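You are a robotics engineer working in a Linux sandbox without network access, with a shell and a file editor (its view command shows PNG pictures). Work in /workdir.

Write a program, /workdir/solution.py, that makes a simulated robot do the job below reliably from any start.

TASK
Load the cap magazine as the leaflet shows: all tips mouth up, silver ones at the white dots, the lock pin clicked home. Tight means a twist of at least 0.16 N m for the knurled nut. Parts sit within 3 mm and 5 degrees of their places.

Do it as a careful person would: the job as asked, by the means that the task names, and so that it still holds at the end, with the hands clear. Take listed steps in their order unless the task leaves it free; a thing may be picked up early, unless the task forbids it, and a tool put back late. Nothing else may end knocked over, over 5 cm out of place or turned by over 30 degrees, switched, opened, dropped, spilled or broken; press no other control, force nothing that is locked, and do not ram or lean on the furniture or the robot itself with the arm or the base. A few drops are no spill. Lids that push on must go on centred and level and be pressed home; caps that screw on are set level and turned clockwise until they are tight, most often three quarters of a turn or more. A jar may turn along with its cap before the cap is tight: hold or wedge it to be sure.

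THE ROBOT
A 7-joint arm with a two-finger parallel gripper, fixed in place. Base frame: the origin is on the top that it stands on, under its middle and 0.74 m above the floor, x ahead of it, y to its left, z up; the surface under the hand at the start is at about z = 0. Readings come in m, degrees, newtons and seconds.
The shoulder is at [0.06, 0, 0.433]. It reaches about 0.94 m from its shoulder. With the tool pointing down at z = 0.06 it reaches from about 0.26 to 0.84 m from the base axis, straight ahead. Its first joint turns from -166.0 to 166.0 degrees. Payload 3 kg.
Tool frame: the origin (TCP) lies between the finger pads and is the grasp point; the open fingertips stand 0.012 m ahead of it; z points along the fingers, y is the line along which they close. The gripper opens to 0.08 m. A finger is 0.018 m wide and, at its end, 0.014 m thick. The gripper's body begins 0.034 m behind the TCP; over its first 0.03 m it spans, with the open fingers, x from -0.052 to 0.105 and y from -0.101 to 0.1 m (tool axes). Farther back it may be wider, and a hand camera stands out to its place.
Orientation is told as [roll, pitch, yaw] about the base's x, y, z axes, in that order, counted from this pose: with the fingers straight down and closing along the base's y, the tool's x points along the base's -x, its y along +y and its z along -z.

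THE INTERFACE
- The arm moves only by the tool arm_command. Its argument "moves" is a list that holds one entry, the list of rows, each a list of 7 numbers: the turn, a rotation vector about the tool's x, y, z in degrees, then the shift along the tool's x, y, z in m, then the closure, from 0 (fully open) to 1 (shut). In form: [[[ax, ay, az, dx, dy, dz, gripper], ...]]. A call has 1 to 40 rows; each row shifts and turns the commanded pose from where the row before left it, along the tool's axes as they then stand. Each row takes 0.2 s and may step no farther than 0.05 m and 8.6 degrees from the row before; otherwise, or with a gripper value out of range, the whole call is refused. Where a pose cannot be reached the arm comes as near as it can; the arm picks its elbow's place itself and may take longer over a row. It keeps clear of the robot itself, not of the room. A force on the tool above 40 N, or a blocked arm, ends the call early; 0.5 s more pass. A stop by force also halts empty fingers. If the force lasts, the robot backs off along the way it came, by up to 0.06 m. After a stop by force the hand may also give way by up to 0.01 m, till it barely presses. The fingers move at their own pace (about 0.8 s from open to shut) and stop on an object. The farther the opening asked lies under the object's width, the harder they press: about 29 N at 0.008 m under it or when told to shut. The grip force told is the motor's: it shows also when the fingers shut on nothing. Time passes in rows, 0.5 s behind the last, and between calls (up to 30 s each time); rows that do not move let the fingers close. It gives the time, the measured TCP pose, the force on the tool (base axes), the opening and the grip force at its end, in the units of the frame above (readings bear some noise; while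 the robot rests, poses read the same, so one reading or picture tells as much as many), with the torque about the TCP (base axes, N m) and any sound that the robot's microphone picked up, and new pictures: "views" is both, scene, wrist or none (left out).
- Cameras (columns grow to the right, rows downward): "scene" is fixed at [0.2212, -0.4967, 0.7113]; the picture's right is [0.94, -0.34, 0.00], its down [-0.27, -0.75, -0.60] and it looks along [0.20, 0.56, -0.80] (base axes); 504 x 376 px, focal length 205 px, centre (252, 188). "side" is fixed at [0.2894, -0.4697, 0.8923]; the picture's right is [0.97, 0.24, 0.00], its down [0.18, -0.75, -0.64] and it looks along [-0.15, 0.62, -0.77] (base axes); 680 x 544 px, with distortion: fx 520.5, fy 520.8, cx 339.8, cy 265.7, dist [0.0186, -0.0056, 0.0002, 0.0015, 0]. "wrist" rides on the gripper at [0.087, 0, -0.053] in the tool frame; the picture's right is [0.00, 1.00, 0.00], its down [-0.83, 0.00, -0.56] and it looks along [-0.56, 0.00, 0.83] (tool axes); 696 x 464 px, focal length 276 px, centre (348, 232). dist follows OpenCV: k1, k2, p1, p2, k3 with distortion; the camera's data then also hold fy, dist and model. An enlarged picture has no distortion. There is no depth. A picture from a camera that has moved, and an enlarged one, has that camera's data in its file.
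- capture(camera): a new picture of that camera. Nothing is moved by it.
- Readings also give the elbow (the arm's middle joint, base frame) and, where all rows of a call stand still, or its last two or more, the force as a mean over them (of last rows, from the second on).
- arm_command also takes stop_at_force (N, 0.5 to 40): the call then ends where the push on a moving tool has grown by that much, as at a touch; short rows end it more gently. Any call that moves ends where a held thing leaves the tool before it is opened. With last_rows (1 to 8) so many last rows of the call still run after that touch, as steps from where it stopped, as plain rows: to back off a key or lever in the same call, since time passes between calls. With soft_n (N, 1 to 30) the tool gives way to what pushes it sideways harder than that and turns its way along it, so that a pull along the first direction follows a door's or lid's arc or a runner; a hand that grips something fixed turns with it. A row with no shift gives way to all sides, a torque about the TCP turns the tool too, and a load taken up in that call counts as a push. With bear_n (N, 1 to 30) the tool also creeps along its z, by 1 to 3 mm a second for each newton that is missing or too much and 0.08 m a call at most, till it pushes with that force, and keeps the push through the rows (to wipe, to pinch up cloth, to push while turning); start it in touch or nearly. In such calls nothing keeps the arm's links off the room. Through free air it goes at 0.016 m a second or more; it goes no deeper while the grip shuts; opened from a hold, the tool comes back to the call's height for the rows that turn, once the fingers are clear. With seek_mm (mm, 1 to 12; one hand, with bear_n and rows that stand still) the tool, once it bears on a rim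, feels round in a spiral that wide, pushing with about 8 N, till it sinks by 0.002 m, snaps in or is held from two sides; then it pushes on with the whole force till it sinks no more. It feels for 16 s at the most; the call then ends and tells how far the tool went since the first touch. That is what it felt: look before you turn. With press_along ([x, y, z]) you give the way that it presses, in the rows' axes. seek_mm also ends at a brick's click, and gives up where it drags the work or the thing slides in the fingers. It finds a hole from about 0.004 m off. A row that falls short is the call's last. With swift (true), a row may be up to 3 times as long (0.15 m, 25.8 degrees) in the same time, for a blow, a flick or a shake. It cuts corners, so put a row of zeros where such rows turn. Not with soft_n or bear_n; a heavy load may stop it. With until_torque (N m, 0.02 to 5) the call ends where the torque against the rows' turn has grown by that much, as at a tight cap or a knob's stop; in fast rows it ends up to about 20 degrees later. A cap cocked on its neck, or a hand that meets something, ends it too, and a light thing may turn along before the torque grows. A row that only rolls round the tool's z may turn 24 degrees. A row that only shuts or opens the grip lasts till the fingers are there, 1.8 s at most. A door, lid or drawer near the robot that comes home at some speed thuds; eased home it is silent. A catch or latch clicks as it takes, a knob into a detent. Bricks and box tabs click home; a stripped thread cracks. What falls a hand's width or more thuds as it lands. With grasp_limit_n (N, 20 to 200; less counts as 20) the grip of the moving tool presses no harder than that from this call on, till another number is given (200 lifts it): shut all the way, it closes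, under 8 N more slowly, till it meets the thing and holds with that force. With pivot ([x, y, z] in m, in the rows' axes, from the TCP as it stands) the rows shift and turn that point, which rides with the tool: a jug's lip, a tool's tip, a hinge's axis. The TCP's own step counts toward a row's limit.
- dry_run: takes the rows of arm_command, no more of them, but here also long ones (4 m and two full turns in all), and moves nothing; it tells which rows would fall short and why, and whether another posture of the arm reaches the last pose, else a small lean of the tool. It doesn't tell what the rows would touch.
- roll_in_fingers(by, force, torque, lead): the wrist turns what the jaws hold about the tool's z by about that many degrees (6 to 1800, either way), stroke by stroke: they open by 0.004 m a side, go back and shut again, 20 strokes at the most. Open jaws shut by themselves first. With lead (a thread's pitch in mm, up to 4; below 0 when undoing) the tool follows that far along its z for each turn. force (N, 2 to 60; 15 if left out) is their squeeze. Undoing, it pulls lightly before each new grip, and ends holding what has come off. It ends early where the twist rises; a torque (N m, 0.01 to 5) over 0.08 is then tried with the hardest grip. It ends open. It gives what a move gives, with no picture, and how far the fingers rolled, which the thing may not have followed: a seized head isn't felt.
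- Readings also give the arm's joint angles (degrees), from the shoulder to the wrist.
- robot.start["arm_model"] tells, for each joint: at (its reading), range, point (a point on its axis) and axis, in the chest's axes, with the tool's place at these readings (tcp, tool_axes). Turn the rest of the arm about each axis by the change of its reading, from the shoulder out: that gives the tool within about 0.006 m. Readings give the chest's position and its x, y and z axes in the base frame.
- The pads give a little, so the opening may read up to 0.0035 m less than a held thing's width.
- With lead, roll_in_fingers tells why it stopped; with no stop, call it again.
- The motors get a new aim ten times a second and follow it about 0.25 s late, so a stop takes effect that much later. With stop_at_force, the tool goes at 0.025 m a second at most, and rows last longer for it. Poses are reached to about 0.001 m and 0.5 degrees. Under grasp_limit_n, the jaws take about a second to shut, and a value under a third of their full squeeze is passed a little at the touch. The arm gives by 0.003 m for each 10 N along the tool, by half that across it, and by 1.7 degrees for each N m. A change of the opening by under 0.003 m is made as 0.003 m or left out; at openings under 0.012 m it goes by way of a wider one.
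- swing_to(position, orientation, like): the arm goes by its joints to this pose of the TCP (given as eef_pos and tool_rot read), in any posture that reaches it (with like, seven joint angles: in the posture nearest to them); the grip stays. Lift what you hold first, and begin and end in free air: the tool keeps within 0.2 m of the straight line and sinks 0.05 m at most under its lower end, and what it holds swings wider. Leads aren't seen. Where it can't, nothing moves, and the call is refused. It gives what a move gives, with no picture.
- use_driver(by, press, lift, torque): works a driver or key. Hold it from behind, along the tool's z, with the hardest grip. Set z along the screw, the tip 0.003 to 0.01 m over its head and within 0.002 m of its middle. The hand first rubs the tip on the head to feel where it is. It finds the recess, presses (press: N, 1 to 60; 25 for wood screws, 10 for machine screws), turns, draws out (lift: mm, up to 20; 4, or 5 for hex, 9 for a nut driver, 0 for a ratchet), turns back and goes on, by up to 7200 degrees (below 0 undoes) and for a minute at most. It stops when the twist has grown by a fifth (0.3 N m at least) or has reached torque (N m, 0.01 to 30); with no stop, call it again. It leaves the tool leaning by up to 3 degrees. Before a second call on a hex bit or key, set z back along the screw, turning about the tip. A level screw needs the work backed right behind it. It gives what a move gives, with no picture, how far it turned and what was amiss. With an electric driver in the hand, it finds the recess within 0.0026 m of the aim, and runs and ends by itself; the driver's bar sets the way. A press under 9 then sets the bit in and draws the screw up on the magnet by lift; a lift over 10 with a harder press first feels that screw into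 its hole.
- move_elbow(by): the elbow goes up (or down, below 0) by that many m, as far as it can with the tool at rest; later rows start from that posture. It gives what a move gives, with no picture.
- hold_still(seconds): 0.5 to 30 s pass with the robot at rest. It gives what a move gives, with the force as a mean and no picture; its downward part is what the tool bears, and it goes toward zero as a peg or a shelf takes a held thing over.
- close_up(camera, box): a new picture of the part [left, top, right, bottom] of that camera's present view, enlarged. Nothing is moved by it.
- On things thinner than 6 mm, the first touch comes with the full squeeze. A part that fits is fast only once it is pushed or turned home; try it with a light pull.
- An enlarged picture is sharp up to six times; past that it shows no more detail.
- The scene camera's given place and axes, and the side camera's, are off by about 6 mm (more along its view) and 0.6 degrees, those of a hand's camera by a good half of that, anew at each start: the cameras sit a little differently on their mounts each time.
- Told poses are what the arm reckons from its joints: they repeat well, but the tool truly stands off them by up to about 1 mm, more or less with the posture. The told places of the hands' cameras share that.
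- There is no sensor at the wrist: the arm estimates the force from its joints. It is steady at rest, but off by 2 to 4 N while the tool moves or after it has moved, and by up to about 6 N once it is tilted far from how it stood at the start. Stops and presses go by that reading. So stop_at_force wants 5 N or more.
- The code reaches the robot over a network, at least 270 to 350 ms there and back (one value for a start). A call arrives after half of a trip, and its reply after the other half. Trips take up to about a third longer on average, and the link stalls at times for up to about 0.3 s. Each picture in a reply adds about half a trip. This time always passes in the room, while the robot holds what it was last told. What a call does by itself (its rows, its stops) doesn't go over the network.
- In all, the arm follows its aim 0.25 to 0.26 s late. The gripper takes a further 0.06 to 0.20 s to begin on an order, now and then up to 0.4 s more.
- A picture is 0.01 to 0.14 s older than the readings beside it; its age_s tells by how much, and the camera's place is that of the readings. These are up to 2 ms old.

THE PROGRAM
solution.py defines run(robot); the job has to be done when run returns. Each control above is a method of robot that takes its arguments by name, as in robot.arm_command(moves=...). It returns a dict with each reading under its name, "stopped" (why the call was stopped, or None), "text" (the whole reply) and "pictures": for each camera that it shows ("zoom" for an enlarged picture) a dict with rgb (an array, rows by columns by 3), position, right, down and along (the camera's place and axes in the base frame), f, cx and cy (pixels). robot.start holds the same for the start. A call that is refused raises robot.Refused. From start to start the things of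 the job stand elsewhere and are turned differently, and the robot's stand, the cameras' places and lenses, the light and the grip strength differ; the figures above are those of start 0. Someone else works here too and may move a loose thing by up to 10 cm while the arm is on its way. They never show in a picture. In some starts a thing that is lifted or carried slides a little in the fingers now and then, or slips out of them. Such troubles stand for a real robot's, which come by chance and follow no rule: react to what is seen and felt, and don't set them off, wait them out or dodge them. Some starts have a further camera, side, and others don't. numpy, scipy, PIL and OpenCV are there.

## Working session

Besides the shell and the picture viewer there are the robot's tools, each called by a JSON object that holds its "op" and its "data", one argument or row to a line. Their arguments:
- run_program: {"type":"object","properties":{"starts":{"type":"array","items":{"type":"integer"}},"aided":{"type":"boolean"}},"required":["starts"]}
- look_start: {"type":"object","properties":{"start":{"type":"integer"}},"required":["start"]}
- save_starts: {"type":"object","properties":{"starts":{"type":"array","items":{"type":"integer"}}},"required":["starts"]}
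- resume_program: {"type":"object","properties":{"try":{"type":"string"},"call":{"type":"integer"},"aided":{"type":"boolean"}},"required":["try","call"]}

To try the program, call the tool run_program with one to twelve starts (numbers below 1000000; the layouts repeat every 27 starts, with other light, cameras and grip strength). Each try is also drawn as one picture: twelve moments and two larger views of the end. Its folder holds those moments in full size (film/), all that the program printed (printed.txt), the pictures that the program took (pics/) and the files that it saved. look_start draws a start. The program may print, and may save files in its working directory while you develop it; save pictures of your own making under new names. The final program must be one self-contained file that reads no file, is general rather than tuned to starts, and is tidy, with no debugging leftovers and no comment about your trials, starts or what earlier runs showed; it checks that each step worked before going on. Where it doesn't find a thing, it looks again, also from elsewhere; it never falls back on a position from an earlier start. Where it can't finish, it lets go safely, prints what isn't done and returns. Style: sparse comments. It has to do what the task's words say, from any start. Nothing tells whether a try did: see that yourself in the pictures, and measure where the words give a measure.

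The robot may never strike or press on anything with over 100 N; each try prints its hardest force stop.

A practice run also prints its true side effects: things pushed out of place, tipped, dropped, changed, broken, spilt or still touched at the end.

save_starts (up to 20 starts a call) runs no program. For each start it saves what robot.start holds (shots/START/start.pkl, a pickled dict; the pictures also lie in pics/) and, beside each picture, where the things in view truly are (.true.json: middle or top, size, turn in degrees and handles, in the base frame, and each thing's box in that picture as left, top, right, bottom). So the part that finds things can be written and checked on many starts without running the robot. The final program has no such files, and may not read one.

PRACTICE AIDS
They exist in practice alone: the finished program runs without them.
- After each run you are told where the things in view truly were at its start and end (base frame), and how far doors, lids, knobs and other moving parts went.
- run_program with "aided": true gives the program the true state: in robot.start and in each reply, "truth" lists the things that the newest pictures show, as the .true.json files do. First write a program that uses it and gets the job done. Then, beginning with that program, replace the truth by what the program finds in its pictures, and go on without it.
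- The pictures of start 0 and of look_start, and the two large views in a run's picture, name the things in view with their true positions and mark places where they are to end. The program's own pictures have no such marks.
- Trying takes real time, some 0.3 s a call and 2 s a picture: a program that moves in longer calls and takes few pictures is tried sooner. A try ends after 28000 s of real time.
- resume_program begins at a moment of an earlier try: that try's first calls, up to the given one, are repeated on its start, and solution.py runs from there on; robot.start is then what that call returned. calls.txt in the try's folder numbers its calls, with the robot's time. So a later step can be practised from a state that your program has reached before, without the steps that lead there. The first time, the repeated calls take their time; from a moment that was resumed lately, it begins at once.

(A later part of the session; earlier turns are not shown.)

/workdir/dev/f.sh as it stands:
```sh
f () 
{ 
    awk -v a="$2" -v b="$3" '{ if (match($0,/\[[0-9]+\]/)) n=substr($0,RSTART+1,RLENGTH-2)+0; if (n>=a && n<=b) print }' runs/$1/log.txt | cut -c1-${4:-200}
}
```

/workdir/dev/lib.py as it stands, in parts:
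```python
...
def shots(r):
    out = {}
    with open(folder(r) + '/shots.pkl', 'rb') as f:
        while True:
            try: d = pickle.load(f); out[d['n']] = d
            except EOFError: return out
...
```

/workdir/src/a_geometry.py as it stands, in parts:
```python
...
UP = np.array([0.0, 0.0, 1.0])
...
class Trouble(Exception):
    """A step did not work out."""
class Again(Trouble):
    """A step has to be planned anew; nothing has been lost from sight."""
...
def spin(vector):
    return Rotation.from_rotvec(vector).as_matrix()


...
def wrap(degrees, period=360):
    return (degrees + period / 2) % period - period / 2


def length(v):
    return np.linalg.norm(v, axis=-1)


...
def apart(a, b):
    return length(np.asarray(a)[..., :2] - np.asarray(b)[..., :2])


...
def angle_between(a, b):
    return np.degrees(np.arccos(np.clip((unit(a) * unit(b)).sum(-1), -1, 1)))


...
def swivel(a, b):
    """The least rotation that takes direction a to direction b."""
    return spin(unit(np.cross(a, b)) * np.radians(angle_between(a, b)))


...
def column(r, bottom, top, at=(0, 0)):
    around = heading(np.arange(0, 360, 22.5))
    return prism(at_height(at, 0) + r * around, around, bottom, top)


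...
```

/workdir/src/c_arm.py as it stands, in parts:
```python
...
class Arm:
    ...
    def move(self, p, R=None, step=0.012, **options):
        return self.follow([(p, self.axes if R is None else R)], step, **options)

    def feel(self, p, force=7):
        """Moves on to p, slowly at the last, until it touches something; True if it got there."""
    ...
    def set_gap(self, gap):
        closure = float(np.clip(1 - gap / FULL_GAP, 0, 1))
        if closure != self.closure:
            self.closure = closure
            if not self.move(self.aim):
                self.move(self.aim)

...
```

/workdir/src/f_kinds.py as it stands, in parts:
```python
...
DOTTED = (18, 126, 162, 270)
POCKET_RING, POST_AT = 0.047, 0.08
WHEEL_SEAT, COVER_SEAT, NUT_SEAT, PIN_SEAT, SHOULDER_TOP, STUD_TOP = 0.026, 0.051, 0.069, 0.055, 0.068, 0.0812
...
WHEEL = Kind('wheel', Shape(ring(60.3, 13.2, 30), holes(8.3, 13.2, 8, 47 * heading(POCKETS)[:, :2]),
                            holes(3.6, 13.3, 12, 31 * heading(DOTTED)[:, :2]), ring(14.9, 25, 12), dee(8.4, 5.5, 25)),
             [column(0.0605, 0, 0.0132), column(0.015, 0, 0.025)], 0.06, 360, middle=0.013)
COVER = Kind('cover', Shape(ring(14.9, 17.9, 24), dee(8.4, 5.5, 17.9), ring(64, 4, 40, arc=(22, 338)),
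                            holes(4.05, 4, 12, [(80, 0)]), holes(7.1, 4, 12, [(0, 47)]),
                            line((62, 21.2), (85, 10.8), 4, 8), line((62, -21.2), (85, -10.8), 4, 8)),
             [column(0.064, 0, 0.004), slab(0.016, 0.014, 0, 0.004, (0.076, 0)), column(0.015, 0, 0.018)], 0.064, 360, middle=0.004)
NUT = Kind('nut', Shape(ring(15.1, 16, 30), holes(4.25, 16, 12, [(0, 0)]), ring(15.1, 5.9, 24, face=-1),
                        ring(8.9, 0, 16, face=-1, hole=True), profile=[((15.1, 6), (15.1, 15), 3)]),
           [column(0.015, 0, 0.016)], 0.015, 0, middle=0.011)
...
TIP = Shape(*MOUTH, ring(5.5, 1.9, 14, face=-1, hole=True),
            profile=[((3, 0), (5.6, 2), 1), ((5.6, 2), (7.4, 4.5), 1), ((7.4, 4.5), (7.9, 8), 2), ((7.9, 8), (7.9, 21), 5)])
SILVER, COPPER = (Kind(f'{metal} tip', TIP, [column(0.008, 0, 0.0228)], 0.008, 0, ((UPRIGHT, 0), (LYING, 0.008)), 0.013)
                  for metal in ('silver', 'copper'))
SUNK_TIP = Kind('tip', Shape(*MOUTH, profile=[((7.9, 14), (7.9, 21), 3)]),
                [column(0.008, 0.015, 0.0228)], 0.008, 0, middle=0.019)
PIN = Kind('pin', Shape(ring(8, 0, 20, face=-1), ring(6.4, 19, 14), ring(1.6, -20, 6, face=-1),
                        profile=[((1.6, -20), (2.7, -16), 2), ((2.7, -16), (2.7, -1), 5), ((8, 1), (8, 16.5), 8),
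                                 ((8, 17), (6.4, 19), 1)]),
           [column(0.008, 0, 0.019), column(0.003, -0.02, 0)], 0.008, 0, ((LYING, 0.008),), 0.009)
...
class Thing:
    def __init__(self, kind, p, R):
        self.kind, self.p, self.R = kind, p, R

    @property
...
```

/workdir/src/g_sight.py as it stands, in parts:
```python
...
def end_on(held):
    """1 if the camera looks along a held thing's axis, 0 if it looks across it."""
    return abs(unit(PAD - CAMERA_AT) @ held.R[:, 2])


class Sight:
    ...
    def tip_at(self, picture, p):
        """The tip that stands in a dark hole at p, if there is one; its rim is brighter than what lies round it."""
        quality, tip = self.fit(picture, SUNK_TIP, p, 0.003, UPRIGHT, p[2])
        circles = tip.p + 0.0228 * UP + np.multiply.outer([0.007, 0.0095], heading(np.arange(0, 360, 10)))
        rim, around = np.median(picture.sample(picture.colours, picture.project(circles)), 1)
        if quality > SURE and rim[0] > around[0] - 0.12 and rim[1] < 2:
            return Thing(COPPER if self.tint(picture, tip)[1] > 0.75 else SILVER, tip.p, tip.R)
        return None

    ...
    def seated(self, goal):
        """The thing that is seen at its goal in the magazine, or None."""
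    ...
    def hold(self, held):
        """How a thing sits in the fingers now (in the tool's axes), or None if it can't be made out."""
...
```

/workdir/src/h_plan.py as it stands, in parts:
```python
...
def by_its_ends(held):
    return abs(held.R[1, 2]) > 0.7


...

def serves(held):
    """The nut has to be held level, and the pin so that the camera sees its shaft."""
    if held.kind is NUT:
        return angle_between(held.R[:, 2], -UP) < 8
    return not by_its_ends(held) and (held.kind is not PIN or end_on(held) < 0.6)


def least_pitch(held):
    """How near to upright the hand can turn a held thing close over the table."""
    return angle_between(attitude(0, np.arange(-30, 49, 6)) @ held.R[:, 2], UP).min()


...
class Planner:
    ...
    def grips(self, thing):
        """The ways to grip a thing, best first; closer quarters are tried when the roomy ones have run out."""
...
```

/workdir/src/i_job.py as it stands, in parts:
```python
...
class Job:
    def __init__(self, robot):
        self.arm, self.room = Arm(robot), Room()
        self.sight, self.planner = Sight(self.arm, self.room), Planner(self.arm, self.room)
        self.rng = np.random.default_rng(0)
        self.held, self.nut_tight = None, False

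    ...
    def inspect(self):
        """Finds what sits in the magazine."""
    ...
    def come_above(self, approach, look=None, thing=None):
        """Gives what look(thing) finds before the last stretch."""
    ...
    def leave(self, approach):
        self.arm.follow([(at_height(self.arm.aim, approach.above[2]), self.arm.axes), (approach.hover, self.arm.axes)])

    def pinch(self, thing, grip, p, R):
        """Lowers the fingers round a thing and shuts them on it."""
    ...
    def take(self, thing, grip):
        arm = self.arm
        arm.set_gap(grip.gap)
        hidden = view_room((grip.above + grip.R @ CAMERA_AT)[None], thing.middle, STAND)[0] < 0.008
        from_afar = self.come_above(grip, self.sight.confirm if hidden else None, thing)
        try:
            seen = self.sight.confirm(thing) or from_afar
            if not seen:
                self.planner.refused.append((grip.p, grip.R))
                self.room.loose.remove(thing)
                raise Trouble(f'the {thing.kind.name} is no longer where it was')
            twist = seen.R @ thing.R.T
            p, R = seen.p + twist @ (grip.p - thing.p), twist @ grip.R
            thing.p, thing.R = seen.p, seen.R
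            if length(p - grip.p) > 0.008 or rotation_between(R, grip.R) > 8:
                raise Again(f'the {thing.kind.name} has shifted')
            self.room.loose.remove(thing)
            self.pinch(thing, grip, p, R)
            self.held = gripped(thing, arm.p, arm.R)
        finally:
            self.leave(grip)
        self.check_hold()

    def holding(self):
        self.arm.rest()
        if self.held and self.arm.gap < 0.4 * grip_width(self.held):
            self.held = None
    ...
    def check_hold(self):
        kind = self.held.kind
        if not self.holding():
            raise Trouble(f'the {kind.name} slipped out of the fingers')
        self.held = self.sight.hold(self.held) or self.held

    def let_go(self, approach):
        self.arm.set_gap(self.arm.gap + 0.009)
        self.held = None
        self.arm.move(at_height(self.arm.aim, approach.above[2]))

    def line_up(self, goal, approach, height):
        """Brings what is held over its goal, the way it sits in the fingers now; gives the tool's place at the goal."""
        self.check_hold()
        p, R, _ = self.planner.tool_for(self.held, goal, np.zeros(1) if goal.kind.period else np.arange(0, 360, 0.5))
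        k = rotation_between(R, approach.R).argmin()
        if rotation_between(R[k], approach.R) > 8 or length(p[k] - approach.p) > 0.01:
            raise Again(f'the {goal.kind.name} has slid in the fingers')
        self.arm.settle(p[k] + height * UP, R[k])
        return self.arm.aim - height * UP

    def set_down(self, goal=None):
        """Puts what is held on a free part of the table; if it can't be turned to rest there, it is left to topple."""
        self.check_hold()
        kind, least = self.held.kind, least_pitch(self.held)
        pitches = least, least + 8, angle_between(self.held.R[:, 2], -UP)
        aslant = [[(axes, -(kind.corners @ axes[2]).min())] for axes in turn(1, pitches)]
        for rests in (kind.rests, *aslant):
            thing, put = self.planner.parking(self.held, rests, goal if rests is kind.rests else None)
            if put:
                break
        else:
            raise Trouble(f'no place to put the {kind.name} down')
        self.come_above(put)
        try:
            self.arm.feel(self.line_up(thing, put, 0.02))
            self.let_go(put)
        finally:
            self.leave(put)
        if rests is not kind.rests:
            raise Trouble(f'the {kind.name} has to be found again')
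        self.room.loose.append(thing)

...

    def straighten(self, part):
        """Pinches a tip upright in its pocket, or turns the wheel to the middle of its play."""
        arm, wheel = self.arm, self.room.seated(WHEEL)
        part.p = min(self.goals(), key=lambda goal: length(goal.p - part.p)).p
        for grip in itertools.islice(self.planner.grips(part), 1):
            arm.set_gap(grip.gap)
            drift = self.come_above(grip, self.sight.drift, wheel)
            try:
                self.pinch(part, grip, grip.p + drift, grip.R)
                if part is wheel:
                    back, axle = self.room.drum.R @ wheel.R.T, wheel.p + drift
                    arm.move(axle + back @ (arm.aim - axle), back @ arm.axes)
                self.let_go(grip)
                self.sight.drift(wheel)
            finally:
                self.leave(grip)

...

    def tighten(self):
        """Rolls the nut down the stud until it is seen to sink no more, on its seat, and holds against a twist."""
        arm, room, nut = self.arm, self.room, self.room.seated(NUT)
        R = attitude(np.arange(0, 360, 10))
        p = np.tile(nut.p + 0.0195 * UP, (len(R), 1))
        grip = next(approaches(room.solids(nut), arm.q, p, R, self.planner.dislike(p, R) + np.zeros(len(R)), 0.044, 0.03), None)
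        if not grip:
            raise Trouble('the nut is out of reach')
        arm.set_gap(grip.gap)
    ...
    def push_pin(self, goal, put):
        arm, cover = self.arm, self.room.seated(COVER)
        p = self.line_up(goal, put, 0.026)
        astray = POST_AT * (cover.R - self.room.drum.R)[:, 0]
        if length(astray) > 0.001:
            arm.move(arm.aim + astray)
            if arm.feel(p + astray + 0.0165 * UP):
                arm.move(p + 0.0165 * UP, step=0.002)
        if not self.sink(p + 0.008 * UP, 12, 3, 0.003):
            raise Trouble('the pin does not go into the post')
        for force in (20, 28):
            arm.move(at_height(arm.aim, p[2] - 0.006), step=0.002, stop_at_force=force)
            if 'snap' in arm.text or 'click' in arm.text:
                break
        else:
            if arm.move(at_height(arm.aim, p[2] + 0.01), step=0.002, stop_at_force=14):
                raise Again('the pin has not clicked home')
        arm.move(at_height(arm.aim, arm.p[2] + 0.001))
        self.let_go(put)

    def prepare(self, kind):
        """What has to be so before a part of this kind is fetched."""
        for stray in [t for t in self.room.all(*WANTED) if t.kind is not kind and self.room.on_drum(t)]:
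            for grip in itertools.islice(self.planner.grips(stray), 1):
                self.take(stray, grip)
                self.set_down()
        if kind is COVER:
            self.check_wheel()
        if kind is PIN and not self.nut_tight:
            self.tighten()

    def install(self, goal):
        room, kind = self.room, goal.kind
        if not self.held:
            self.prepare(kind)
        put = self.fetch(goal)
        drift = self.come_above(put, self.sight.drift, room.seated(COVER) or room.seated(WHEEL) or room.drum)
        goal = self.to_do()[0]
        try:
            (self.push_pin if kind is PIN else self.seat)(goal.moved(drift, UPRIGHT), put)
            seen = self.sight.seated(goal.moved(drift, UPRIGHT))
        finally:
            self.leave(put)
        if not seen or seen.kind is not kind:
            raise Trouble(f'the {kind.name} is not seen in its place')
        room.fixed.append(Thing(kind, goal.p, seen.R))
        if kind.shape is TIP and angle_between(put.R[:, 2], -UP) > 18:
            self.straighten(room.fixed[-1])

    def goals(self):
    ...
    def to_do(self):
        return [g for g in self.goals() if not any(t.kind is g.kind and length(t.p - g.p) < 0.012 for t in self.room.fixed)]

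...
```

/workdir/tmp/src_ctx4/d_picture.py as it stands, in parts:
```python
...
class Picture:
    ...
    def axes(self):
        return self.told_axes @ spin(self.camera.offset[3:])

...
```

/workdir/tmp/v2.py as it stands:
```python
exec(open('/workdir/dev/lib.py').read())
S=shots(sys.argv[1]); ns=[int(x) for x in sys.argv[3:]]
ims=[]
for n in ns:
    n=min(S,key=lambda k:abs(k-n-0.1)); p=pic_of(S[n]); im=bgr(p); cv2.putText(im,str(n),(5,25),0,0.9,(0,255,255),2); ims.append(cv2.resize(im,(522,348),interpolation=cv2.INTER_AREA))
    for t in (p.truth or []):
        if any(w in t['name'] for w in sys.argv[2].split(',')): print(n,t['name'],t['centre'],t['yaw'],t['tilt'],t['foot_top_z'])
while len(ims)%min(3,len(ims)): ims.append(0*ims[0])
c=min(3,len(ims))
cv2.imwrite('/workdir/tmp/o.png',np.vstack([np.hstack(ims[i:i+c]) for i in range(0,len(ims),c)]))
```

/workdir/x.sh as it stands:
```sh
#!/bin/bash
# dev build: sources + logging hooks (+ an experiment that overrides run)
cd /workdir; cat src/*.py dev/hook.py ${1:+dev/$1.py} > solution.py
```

```bash
cd /workdir; python3 - <<'E'
p='src/i_job.py'; s=open(p).read()
s=s.replace("""        self.held = self.sight.hold(self.held) or self.held
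""","""        seen = self.sight.hold(self.held) or self.held
        seen.slid = self.held.slid or length(seen.middle - self.held.middle) > 0.002
        self.held = seen
""")
s=s.replace("""        self.check_hold()
        p, R, _ = self.planner.tool_for""","""        p, R, _ = self.planner.tool_for""")
s=s.replace("""        try:
            self.arm.feel(self.line_up(thing, put, 0.02))""","""        try:
            self.check_hold()
            self.arm.feel(self.line_up(thing, put, 0.02))""")
s=s.replace("""        try:
            (self.push_pin if""","""        try:
            self.check_hold()
            if not serves(self.held):
                raise Again(f'the {kind.name} has slid in the fingers')
            (self.push_pin if""")
s=s.replace("raise Again('the pin has not clicked home')","raise Trouble('the pin has not clicked home')")
open(p,'w').write(s)
p='src/f_kinds.py'; s=open(p).read()
s=s.replace("        self.kind, self.p, self.R = kind, p, R\n","        self.kind, self.p, self.R, self.slid = kind, p, R, False\n")
open(p,'w').write(s)
p='src/h_plan.py'; s=open(p).read()
old=s[s.index("def serves("):s.index("def least_pitch")]
s=s.replace(old,'''def serves(held):
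    """The nut has to be held level; the pin as it was taken, and so that the camera sees its shaft."""
    if held.kind is NUT:
        return angle_between(held.R[:, 2], -UP) < 8
    return not by_its_ends(held) and (held.kind is not PIN or (end_on(held) < 0.6 and not held.slid))


''')
open(p,'w').write(s)
E
. dev/f.sh; f 036_start8 494 570 200 | grep -v "^scan\|^identify" | head -60; cat dev/end.py; python3 dev/end.py 036_start8
```

```text
  TROUBLE in install[494]: the copper tip needs another grip
install[494] t714.0 real366 copper tip[260.9, 155.5, 26.0]
take[494] t714.0 real367 copper tip[174.9, 675.3, 8.0] 
  come[495] to [154.6, 682.7, 15.2] yaw-200 tilt46 cost32 way [0.0, 0.0, 35.0] q [102.  70. -15.  66. -29.  69. -50.]
  fit[499] copper tip pitch90 q0.95 [174.4, 675.5, 8.0] yaw160.9 tint [-0.3   1.54 -0.06] | copper tip d2.0 yaw-110.0 tilt90 z-0.004
  hold[512] copper tip moved [-0.1, 0.3, 0.4] turned [-0.   0.5  0. ] now [0.5, 0.3, 11.2] q0.81/0.79 gap 14.6
  come[512] to [267.5, 152.0, 55.5] yaw-210 tilt-45 cost75 way [0.0, 0.0, 35.0] q [  15.   17.    5.  157.   45.   47. -173.]
drift[517] t746.6 real378 wheel[274.9, 200.3, 26.0]
  fit[518] wheel pitch0 q0.56 [275.2, 200.6, 26.0] yaw-89.2 tint [-1.08  0.76 -0.06] | pocket wheel d0.7 yaw-89.0 tilt0 z0.026
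  -> [0.4, 0.2, 0.1] q0.55
  hold[521] copper tip moved [-0.0, 0.1, 0.1] turned [0.  0.4 0. ] now [0.4, 0.4, 11.3] q0.77/0.77 gap 14.6
sink[528] t759.5 real387 [268.0, 152.1, 55.6]   0.003
  -> True
let_go[530] t763.8 real389 
seated[532] t767.0 real390 copper tip[261.4, 155.6, 26.1]
  fit[533] tip pitch0 q0.30 [258.9, 156.2, 26.1] yaw0.0 tint [-0.55  1.54 -0.08] | copper tip d2.5 yaw-75.0 tilt9 z0.025
  -> NOT SEEN q0.30
  TROUBLE in install[534]: the copper tip is not seen in its place
take_stock[534] t769.1 real391
inspect[536] t771.8 real392
drift[539] t779.6 real394 wheel[274.9, 200.3, 26.0]
  fit[540] wheel pitch0 q0.83 [274.9, 200.8, 26.0] yaw-89.3 tint [-0.65  0.49 -0.04] | pocket wheel d0.8 yaw-89.0 tilt0 z0.026
  -> [-0.2, 0.3, 3.3] q0.73
seated[540] t779.6 real395 silver tip[289.9, 155.8, 26.0]
  fit[541] tip pitch0 q0.87 [289.8, 156.3, 26.0] yaw0.0 tint [ 0.39  0.39 -0.02] | silver tip d0.4 yaw152.0 tilt0 z0.026
  -> [289.8, 156.3, 26.0] yaw0.0 q0.87
seated[541] t779.6 real395 silver tip[312.6, 228.4, 26.0]
  fit[542] tip pitch0 q0.88 [312.6, 229.1, 26.0] yaw0.0 tint [ 0.34  0.39 -0.  ] | silver tip d1.1 yaw-20.0 tilt0 z0.026
  -> [312.6, 229.1, 26.0] yaw0.0 q0.88
seated[542] t779.6 real396 silver tip[289.0, 245.2, 26.0]
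  fit[543] tip pitch0 q0.87 [288.6, 246.0, 26.0] yaw0.0 tint [ 0.32  0.45 -0.02] | silver tip d1.1 yaw-66.0 tilt0 z0.026
  -> [288.6, 246.0, 26.0] yaw0.0 q0.87
seated[543] t779.6 real397 silver tip[227.9, 199.8, 26.0]
  fit[544] tip pitch0 q0.82 [227.6, 200.6, 26.0] yaw0.0 tint [ 0.57  0.43 -0.02] | silver tip d0.7 yaw-44.0 tilt0 z0.026
  -> [227.6, 200.6, 26.0] yaw0.0 q0.82
seated[544] t779.6 real397 copper tip[313.2, 173.1, 26.0]
  fit[545] tip pitch0 q0.93 [312.9, 173.5, 26.0] yaw0.0 tint [-0.07  1.78 -0.03] | copper tip d0.5 yaw175.0 tilt0 z0.026
  -> [312.9, 173.5, 26.0] yaw0.0 q0.93
seated[545] t779.6 real398 copper tip[321.9, 200.8, 26.0]
  fit[546] tip pitch0 q0.90 [321.6, 201.1, 26.0] yaw0.0 tint [-0.25  1.9  -0.05] | copper tip d1.2 yaw-33.0 tilt0 z0.026
  -> [321.6, 201.1, 26.0] yaw0.0 q0.90
seated[546] t779.6 real399 copper tip[259.9, 244.9, 26.0]
  fit[547] tip pitch0 q0.91 [259.6, 245.2, 26.0] yaw0.0 tint [-0.04  1.7  -0.05] | copper tip d0.4 yaw159.0 tilt0 z0.026
  -> [259.6, 245.2, 26.0] yaw0.0 q0.91
seated[547] t779.6 real399 copper tip[236.6, 227.5, 26.0]
  fit[548] tip pitch0 q0.88 [236.0, 228.1, 26.0] yaw0.0 tint [-0.31  1.97 -0.05] | copper tip d0.1 yaw15.0 tilt0 z0.026
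  -> [236.0, 228.1, 26.0] yaw0.0 q0.88
seated[548] t779.6 real400 copper tip[237.2, 172.3, 26.0]
  fit[549] tip pitch0 q0.86 [237.4, 172.8, 26.0] yaw0.0 tint [-0.19  2.12 -0.04] | copper tip d0.9 yaw26.0 tilt0 z0.026
  -> [237.4, 172.8, 26.0] yaw0.0 q0.86
seated[549] t779.6 real400 copper tip[260.9, 155.5, 26.0]
  fit[550] tip pitch0 q0.82 [259.2, 155.9, 26.0] yaw0.0 tint [ 0.04  2.37 -0.  ] | copper tip d2.0 yaw-75.0 tilt9 z0.025
  -> [259.2, 155.9, 26.0] yaw0.0 q0.82
seated[550] t779.6 real401 cover[274.9, 200.3, 51.0]
  fit[551] cover pitch0 q0.40 [273.3, 201.1, 51.0] yaw-89.1 tint [-0.67  0.5  -0.05] | pocket wheel d2.0 yaw-89.0 tilt0 z0.026
  -> NOT SEEN q0.41
survey[551] real402
  fit[555] cover pitch0 q0.23 [273.5, 497.1, 0.0] yaw44.8 tint [-0.4   0.38 -0.03] | copper tip block d18.9 yaw-93.0 tilt0 z0.0
  fit[555] long block pitch0 q0.98 [275.0, 516.9, 0.0] yaw86.9 tint [-0.42  0.38 -0.04] | copper tip block d0.9 yaw-93.0 tilt0 z0.0
  fit[555] square block pitch0 q0.73 [295.1, 515.8, 0.0] yaw-3.1 tint [-0.43  0.38 -0.04] | copper tip block d20.1 yaw-93.0 tilt0 z0.0
# last known true state of the job's parts: python3 dev/end.py RUNPREFIX
exec(open('/workdir/dev/lib.py').read())
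for d in sorted(sum([glob.glob(f'/workdir/runs/{a}*') for a in sys.argv[1:]],[]),key=lambda d:(d.split('_')[0],int(d.split('start')[1]))):
    S=shots(d.split('/')[-1]) if 0 else None
    T=None; tilts={}
    with open(d+'/shots.pkl','rb') as f:
        while True:
            try: s=pickle.load(f)
            except EOFError: break
            for t in s['truth'] or []:
                if 'tip' in t['name'] and 'block' not in t['name'] and 0.035<t['centre'][2]<0.042: tilts[(round(t['centre'][0]/.012),round(t['centre'][1]/.012))]=t['tilt']
    print(d.split('/')[-1],sorted(tilts.values())[::-1][:6])
036_start8 [9, 0, 0, 0, 0, 0]
```

```bash
cd /workdir; . dev/f.sh; f 036_start8 551 660 200 | grep -v "^scan\|^identify\|^  fit\[55\|^seated\|^  -> \[" | grep -v "tilt0 z0.026" | cut -c1-170| head -30; python3 - <<'E'
exec(open('/workdir/dev/lib.py').read())
S=shots('036_start8'); last=None
for n,s in S.items():
    k=[(tuple(t['centre']),t['tilt']) for t in s['truth'] or [] if 'tip' in t['name'] and apart(np.array(t['centre']),[0.26,0.156])<0.006]
    if k and k!=last and n>520: print(n,*k,end='; '); last=k
E
```

```text
  -> NOT SEEN q0.41
survey[551] real402
  -> long block
  -> nut
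  fit[561] cover pitch0 q0.99 [231.3, 13.9, 0.0] yaw-159.2 tint [ 0.14  0.32 -0.03] | drum cover d14.6 yaw-159.0 tilt0 z0.0
  fit[561] square block pitch0 q0.10 [227.3, 41.0, 0.0] yaw-36.4 tint [ 0.14  0.33 -0.03] | drum cover d34.3 yaw-159.0 tilt0 z0.0
  -> cover
  fit[562] square block pitch0 q0.80 [276.1, -128.8, 0.0] yaw-1.5 tint [-0.37  0.39 -0.04] | drum cover d148.6 yaw-159.0 tilt0 z0.0
  fit[562] pin block pitch0 q0.48 [291.4, -140.3, 0.0] yaw-1.6 tint [-0.37  0.39 -0.04] | drum cover d165.5 yaw-159.0 tilt0 z0.0
  -> square block
  fit[563] pin block pitch0 q0.99 [360.5, 31.0, 0.0] yaw0.1 tint [-0.36  0.38 -0.04] | pin block d1.1 yaw-90.0 tilt0 z0.0
  -> pin block
  fit[564] silver tip pitch0 q0.28 [411.0, 132.8, 0.0] yaw0.0 tint [-0.51  1.8  -0.59] | lock pin d13.1 yaw-126.0 tilt90 z0.0
  fit[564] silver tip pitch90 q0.77 [406.7, 117.8, 8.0] yaw54.8 tint [-0.37  1.8  -0.59] | lock pin d10.5 yaw-126.0 tilt90 z0.0
  fit[564] pin pitch90 q0.73 [408.9, 121.2, 8.0] yaw53.9 tint [-0.38  1.82 -0.61] | lock pin d10.5 yaw-126.0 tilt90 z0.0
  -> pin
  fit[568] tip pitch0 q0.53 [253.0, -146.7, 4.0] yaw0.0 tint [-0.78  0.42 -0.03] | coated tip block d27.6 yaw-92.0 tilt0 z0.0
  fit[568] tip pitch0 q0.54 [254.1, -107.9, 4.0] yaw0.0 tint [-0.82  0.42 -0.03] | coated tip block d30.4 yaw-92.0 tilt0 z0.0
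  fit[568] tip pitch0 q0.44 [292.0, -148.8, 4.0] yaw0.0 tint [-0.75  0.41 -0.03] | coated tip block d25.4 yaw-92.0 tilt0 z0.0
  fit[568] tip pitch0 q0.45 [293.5, -108.6, 4.0] yaw0.0 tint [-0.75  0.42 -0.03] | coated tip block d28.3 yaw-92.0 tilt0 z0.0
  missing [] loose 6 offset [ 1.97 -3.21 -2.93  0.08  0.23  0.01] at [86.8, 0.2, -53.3]
search[568] t803.4 real413 cover [267.2, 151.4, 126.5]
install[568] t803.4 real413 cover[274.9, 200.3, 51.0]
inspect[568] t803.4 real413
drift[570] t808.3 real414 wheel[274.9, 200.3, 26.0]
  fit[581] tip pitch0 q0.83 [259.4, 156.0, 26.0] yaw0.0 tint [ 0.03  2.38 -0.  ] | copper tip d1.9 yaw-75.0 tilt9 z0.025
  -> NOT SEEN q0.40
straighten[582] t808.3 real422 copper tip[259.4, 156.0, 26.0]
  come[583] to [260.9, 155.4, 53.5] yaw-190 tilt0 cost70 way [0.0, 0.0, 35.0] q [  41.   21.  -17.  155. -128.   -8.  -17.]
drift[587] t823.7 real425 wheel[274.9, 200.3, 26.0]
521 ((0.261, 0.155, 0.082), 1); 533 ((0.261, 0.155, 0.038), 9); 633 ((0.261, 0.156, 0.038), 9); 
```

```bash
cd /workdir; . dev/f.sh; f 036_start8 582 690 200 | grep -v "^scan\|^identify\|^  fit\[55\|^seated\|^  -> \[" | grep -v "tilt0 z0.026" | cut -c1-170| head -30; python3 tmp/v2.py 036_start8 xx 581 588 600 612 633 668
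```

```text
  -> NOT SEEN q0.40
straighten[582] t808.3 real422 copper tip[259.4, 156.0, 26.0]
  come[583] to [260.9, 155.4, 53.5] yaw-190 tilt0 cost70 way [0.0, 0.0, 35.0] q [  41.   21.  -17.  155. -128.   -8.  -17.]
drift[587] t823.7 real425 wheel[274.9, 200.3, 26.0]
  posture is [  25.3   27.8   -1.9  151.7 -132.4   -0.8  -13.9]
let_go[594] t834.4 real429 
drift[596] t837.5 real431 wheel[274.9, 200.3, 26.0]
inspect[598] t839.8 real432
drift[601] t846.6 real434 wheel[274.9, 200.3, 26.0]
  fit[612] tip pitch0 q0.80 [259.3, 155.9, 26.0] yaw0.0 tint [0.04 2.28 0.  ] | copper tip d1.9 yaw-75.0 tilt9 z0.025
  -> NOT SEEN q0.44
straighten[613] t846.6 real441 copper tip[259.3, 155.9, 26.0]
  come[614] to [260.9, 155.4, 53.5] yaw-190 tilt0 cost70 way [0.0, 0.0, 35.0] q [  41.   21.  -17.  155. -128.   -8.  -17.]
drift[618] t861.9 real444 wheel[274.9, 200.3, 26.0]
  posture is [  24.    27.8   -1.1  152.  -131.6   -0.6  -15.5]
let_go[630] t878.5 real450 
drift[632] t881.1 real451 wheel[274.9, 200.3, 26.0]
inspect[634] t883.3 real453
drift[637] t890.1 real454 wheel[274.9, 200.3, 26.0]
  fit[648] tip pitch0 q0.83 [259.3, 156.9, 26.0] yaw0.0 tint [ 0.03  2.09 -0.  ] | copper tip d1.9 yaw-75.0 tilt9 z0.025
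  -> NOT SEEN q0.42
straighten[649] t890.1 real461 copper tip[259.3, 156.9, 26.0]
  come[650] to [261.0, 155.4, 53.5] yaw-190 tilt0 cost70 way [0.0, 0.0, 35.0] q [  41.   21.  -17.  155. -128.   -8.  -17.]
drift[654] t905.4 real463 wheel[274.9, 200.3, 26.0]
  posture is [  24.5   27.8   -1.2  151.6 -133.3   -0.8  -13.4]
let_go[661] t916.4 real468 
drift[663] t919.2 real469 wheel[274.9, 200.3, 26.0]
take[665] t921.4 real470 cover[231.3, 13.9, 0.0] 
  come[666] to [231.3, 13.9, 18.3] yaw-170 tilt0 cost42 way [60.0, 0.0, 35.0] q [ -22.   27.    8.  156. -131.    5.  -74.]
  posture is [ -34.4   35.9   16.1  160.1 -147.3   17.7  -62.6]
```

View /workdir/tmp/o.png

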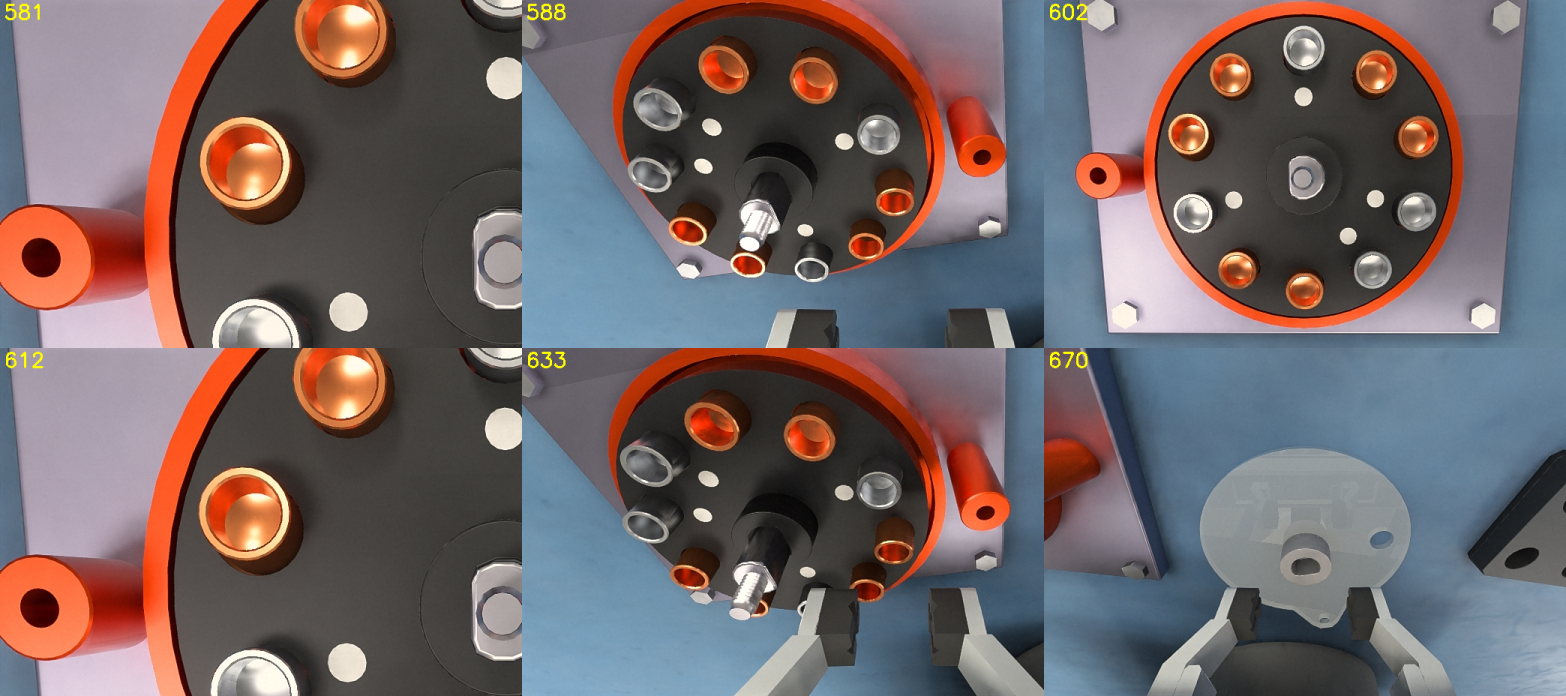

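```bash
cd /workdir; python3 - <<'E'
p='src/i_job.py'; s=open(p).read()
a=s.index("    def straighten(self"); b=s.index("    def tighten(self")
s=s[:a]+'''    def straighten(self, wheel):
        """Turns the wheel to the middle of its play."""
        arm = self.arm
        for grip in itertools.islice(self.planner.grips(wheel), 1):
            arm.set_gap(grip.gap)
            drift = self.come_above(grip, self.sight.drift, wheel)
            try:
                self.pinch(wheel, grip, grip.p + drift, grip.R)
                back, axle = self.room.drum.R @ wheel.R.T, wheel.p + drift
                arm.move(axle + back @ (arm.aim - axle), back @ arm.axes)
                self.let_go(grip)
                self.sight.drift(wheel)
            finally:
                self.leave(grip)

    def check_wheel(self, upcoming):
        """Makes sure that the pockets are filled so far, that no tip leans and that the wheel stands straight."""
        room = self.room
        self.inspect()
        if self.to_do()[0].kind is not upcoming:
            raise Trouble('a pocket is not filled as it should be')
        wheel, tips = room.seated(WHEEL), [t for t in room.fixed if t.kind.shape is TIP]
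        offsets = np.array([min((t.p - goal.p for goal in self.goals()), key=length) for t in tips])
        tip, offset = max(zip(tips, offsets - np.median([*offsets, 0 * UP], 0)), key=lambda pair: length(pair[1]))
        if length(offset) > 0.0009 and self.reseatings < 6:
            self.reseatings += 1
            lean = swivel(UP, 0.011 * UP + offset)
            room.fixed.remove(tip)
            room.loose.append(Thing(tip.kind, tip.p + MOUTH_AT * (UP - lean[:, 2]), lean))
            raise Again('a tip leans in its pocket')
        for _ in range(3):
            if abs(wrap(room.drum.yaw - wheel.yaw)) > 2.5:
                self.straighten(wheel)

'''+s[b:]
s=s.replace("""        if kind is COVER:
            self.check_wheel()
""","""        if kind in (COPPER, COVER) and not self.room.seated(kind):
            self.check_wheel(kind)
""")
s=s.replace("""        if kind.shape is TIP and angle_between(put.R[:, 2], -UP) > 18:
            self.straighten(room.fixed[-1])
""","")
s=s.replace("self.held, self.nut_tight = None, False","self.held, self.nut_tight, self.reseatings = None, False, 0")
open(p,'w').write(s)
p='src/f_kinds.py'; s=open(p).read()
s=s.replace("POCKET_RING, POST_AT = 0.047, 0.08","POCKET_RING, POST_AT, MOUTH_AT = 0.047, 0.08, 0.0228").replace("column(0.008, 0, 0.0228)","column(0.008, 0, MOUTH_AT)").replace("column(0.008, 0.015, 0.0228)","column(0.008, 0.015, MOUTH_AT)")
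open(p,'w').write(s)
p='src/g_sight.py'; s=open(p).read()
s=s.replace("tip.p + 0.0228 * UP","tip.p + MOUTH_AT * UP"); open(p,'w').write(s)
E
python3 dev/mkr.py 036_start8 1; sed -n 533,536p runs/036_start8/calls.txt
```

```text
533 767.3 s close_up
534 769.1 s arm_command
535 770.4 s hold_still
536 771.8 s arm_command
```

{"op": "resume_program", "data": {
  "try": "036_start8",
  "call": 535,
  "aided": true
}}

```text
start 8: the program ran to its end; ended at 1380 s after 314 calls; force stops 0; side effects: none; picture: runs/042_start8/film.png
truly, at the start (base frame, m): pocket wheel middle [0.116, 0.371, 0.013], turned -36.0 degrees; copper tip middle [0.09, 0.506, 0.012], turned 175.0 degrees; copper tip middle [0.17, 0.491, 0.012], turned -105.0 degrees; copper tip middle [0.274, 0.496, 0.016], turned -93.0 degrees; copper tip middle [0.138, 0.622, 0.012], turned -138.0 degrees; copper tip middle [0.314, 0.494, 0.016], turned -93.0 degrees; copper tip middle [0.316, 0.534, 0.016], turned -93.0 degrees; silver tip middle [0.276, -0.176, 0.012], turned -86.0 degrees; silver tip middle [0.159, -0.105, 0.012], turned -133.0 degrees; silver tip middle [0.376, -0.182, 0.012], turned 31.0 degrees; silver tip middle [0.372, -0.087, 0.012], turned -79.0 degrees; drum cover middle [0.218, 0.008, 0.009], turned -159.0 degrees; knurled nut middle [0.395, 0.515, 0.008], turned 53.0 degrees; lock pin middle [0.408, 0.12, 0.008], turned -126.0 degrees; copper tip block middle [0.275, 0.516, 0.008], turned -93.0 degrees; leaflet middle [0.565, 0.129, 0.133], turned -95.0 degrees
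truly, at the end (base frame, m): pocket wheel middle [0.275, 0.2, 0.039], turned -90.0 degrees; copper tip middle [0.237, 0.228, 0.038], turned 15.0 degrees; copper tip middle [0.313, 0.173, 0.038], turned 175.0 degrees; copper tip middle [0.322, 0.2, 0.038], turned -33.0 degrees; copper tip middle [0.261, 0.156, 0.038], turned -60.0 degrees; copper tip middle [0.26, 0.245, 0.038], turned 159.0 degrees; copper tip middle [0.237, 0.173, 0.038], turned 27.0 degrees; silver tip middle [0.289, 0.245, 0.038], turned -66.0 degrees; silver tip middle [0.228, 0.2, 0.038], turned -44.0 degrees; silver tip middle [0.29, 0.156, 0.038], turned 152.0 degrees; silver tip middle [0.313, 0.228, 0.038], turned -20.0 degrees; drum cover middle [0.275, 0.186, 0.06], turned -90.0 degrees; knurled nut middle [0.275, 0.2, 0.077], turned -60.0 degrees; lock pin middle [0.275, 0.12, 0.054], turned -25.0 degrees; pin block middle [0.36, 0.03, 0.011], turned -90.0 degrees; leaflet middle [0.565, 0.129, 0.133], turned -95.0 degrees
```

```bash
cd /workdir; python3 dev/sum.py 042 | cut -c1-150;  python3 dev/end.py 042; awk '/TROUBLE in install.*leans/{p=1} p{print; n++} n>16{exit}' runs/042_start8/log.txt | cut -c1-170
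```

```text
== 042_start8 layout 8 END real 591
   64 cover | posture is [ 43.   35.7 -15.7 160.  147.9  17.   51.1]
   153 pin | hold[245] pin moved [0.1, 0.2, -0.3] turned [ 0.  -5.6 -0. ] now [-1.5, 0.2, 6.2] q0.52/0.53 gap 14.7
   153 pin | set_down[245] t1275.4 real532 pin[275.2, 120.3, 55.0]
   153 pin | TROUBLE in install[265]: the pin needs another grip
   265 pin | [303] t1362.5 [281.6, 119.1, 75.0] seek  [0.0005, -0.0004, -0.0099] | st
042_start8 [0, 0, 0, 0, 0, 0]
```

```bash
cd /workdir; cat > dev/t2.py <<'E'
def before(job):
    job.inspect(); arm = job.arm
    tips = [t for t in job.room.fixed if t.kind.shape is TIP]
    for tip, deg in ((tips[1], 12), (tips[6], -12), (tips[8], 8)):
        grip = next(job.planner.grips(tip)); arm.set_gap(grip.gap); job.come_above(grip)
        job.pinch(tip, grip, grip.p, grip.R)
        back = spin(np.radians(deg) * arm.axes[:, 1]); axle = tip.p + 0.0125 * UP
        arm.move(axle + back @ (arm.aim - axle), back @ arm.axes); job.let_go(grip); job.leave(grip)
    job.nut_tight = True
    tight = job.prepare
    def prepare(kind):
        if kind is NUT: raise SystemExit
        tight(kind)
    job.prepare = prepare
E
sed -i 's/if kind is NUT: raise SystemExit/if kind is NUT: job.to_do = lambda: []; raise Again("x")/' dev/t2.py; python3 dev/mkr.py 036_start8 1 t2
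```

```text
(no output)
```

{"op": "resume_program", "data": {
  "try": "036_start8",
  "call": 535,
  "aided": true
}}

```text
start 8: the program ran to its end; ended at 1067 s after 225 calls; force stops 0; side effects: none; picture: runs/043_start8/film.png
truly, at the start (base frame, m): pocket wheel middle [0.116, 0.371, 0.013], turned -36.0 degrees; copper tip middle [0.09, 0.506, 0.012], turned 175.0 degrees; copper tip middle [0.17, 0.491, 0.012], turned -105.0 degrees; copper tip middle [0.274, 0.496, 0.016], turned -93.0 degrees; copper tip middle [0.138, 0.622, 0.012], turned -138.0 degrees; copper tip middle [0.314, 0.494, 0.016], turned -93.0 degrees; copper tip middle [0.316, 0.534, 0.016], turned -93.0 degrees; silver tip middle [0.276, -0.176, 0.012], turned -86.0 degrees; silver tip middle [0.159, -0.105, 0.012], turned -133.0 degrees; silver tip middle [0.376, -0.182, 0.012], turned 31.0 degrees; silver tip middle [0.372, -0.087, 0.012], turned -79.0 degrees; drum cover middle [0.218, 0.008, 0.009], turned -159.0 degrees; knurled nut middle [0.395, 0.515, 0.008], turned 53.0 degrees; lock pin middle [0.408, 0.12, 0.008], turned -126.0 degrees; copper tip block middle [0.275, 0.516, 0.008], turned -93.0 degrees; leaflet middle [0.565, 0.129, 0.133], turned -95.0 degrees
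truly, at the end (base frame, m): pocket wheel middle [0.275, 0.2, 0.039], turned -89.0 degrees; copper tip middle [0.237, 0.228, 0.038], turned 15.0 degrees; copper tip middle [0.314, 0.173, 0.038], turned 175.0 degrees; copper tip middle [0.322, 0.2, 0.038], turned -33.0 degrees; copper tip middle [0.261, 0.155, 0.038], turned -60.0 degrees; copper tip middle [0.261, 0.245, 0.038], turned 158.0 degrees; copper tip middle [0.237, 0.172, 0.038], turned 30.0 degrees; silver tip middle [0.29, 0.245, 0.038], turned -66.0 degrees; silver tip middle [0.228, 0.2, 0.038], turned -43.0 degrees; silver tip middle [0.29, 0.155, 0.038], turned 152.0 degrees; silver tip middle [0.313, 0.228, 0.038], turned -20.0 degrees; drum cover middle [0.275, 0.186, 0.06], turned -90.0 degrees; knurled nut middle [0.395, 0.515, 0.008], turned 53.0 degrees; lock pin middle [0.408, 0.12, 0.008], turned -126.0 degrees; pin block middle [0.36, 0.03, 0.011], turned -90.0 degrees; leaflet middle [0.565, 0.129, 0.133], turned -95.0 degrees
```

```bash
cd /workdir; python3 dev/sum.py 043 | cut -c1-150;  python3 dev/end.py 043; grep "fit.*tip.*tilt[1-9]" runs/043_start8/log.txt | cut -c1-170;  awk '/TROUBLE in install.*leans/{p=1} p{print; n++} n>16{exit}' runs/043_start8/log.txt | cut -c1-170
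```

```text
== 043_start8 layout 8 END real 157
    | posture is [ 56.8  27.5 -16.9 159.6 -51.3 -10.1 -77.5]
   123 cover | TROUBLE in install[138]: a tip leans in its pocket
   138 copper tip | posture is [  33.    26.3   -2.5  152.2 -137.7   -2.    18.6]
   138 copper tip | hold[159] copper tip moved [-0.9, 0.2, 0.5] turned [0.  3.8 0. ] now [-1.7, 0.5, 16.8] q0.74/0.78 gap 14.6
   167 cover | posture is [ 42.8  35.8 -15.7 159.9 147.4  17.3  51.4]
   222 nut | TROUBLE in install[222]: x
043_start8 [0, 0, 0, 0, 0, 0]
  fit[75] tip pitch0 q0.83 [235.8, 173.5, 26.0] yaw0.0 tint [-0.2   2.48 -0.03] | copper tip d1.3 yaw27.0 tilt8 z0.025
  fit[90] silver tip pitch0 q0.27 [411.4, 132.3, 0.0] yaw0.0 tint [-0.5   1.79 -0.59] | lock pin d12.8 yaw-126.0 tilt90 z0.0
  fit[90] silver tip pitch90 q0.78 [406.3, 117.8, 8.0] yaw54.5 tint [-0.39  1.79 -0.59] | lock pin d10.2 yaw-126.0 tilt90 z0.0
  fit[136] tip pitch0 q0.82 [235.5, 173.2, 26.0] yaw0.0 tint [-0.09  2.41 -0.03] | copper tip d1.5 yaw27.0 tilt8 z0.025
  fit[144] copper tip pitch9 q0.77 [238.9, 172.1, 26.3] yaw-2.9 tint [-0.71  2.22 -0.06] | copper tip d0.1 yaw27.0 tilt8 z0.025
  TROUBLE in install[138]: a tip leans in its pocket
install[138] t942.5 real91 copper tip[237.0, 172.6, 26.0]
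take[138] t942.5 real92 copper tip[238.7, 172.0, 26.3] 
  come[139] to [234.9, 173.4, 54.9] yaw-210 tilt8 cost67 way [0.0, 0.0, 35.0] q [  43.   15.  -10.  162. -117.    5.    1.]
  fit[144] copper tip pitch9 q0.77 [238.9, 172.1, 26.3] yaw-2.9 tint [-0.71  2.22 -0.06] | copper tip d0.1 yaw27.0 tilt8 z0.025
  hold[152] copper tip moved [-0.1, 0.3, 0.6] turned [-0.   0.3  0. ] now [-0.8, 0.3, 16.3] q0.83/0.79 gap 14.6
  come[152] to [237.8, 172.4, 55.3] yaw-210 tilt-0 cost52 way [0.0, 0.0, 35.0] q [  49.   20.  -17.  154. -139.   -9.   22.]
drift[155] t974.5 real103 wheel[274.9, 200.3, 26.0]
  fit[156] wheel pitch0 q0.66 [275.4, 200.5, 26.0] yaw-89.8 tint [-0.93  0.51 -0.06] | pocket wheel d0.7 yaw-90.0 tilt0 z0.026
  -> [0.5, 0.2, 0.1] q0.66
  posture is [  33.    26.3   -2.5  152.2 -137.7   -2.    18.6]
  hold[159] copper tip moved [-0.9, 0.2, 0.5] turned [0.  3.8 0. ] now [-1.7, 0.5, 16.8] q0.74/0.78 gap 14.6
sink[161] t981.8 real108 [240.2, 171.7, 55.7]   0.003
  -> True
let_go[163] t986.1 real112 
seated[165] t988.7 real113 copper tip[237.5, 172.8, 26.1]
  fit[166] tip pitch0 q0.93 [237.5, 172.8, 26.1] yaw0.0 tint [-0.88  3.04 -0.08] | copper tip d0.9 yaw30.0 tilt0 z0.026
```

```bash
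cd /workdir; ./x.sh
```

```text
(no output)
```

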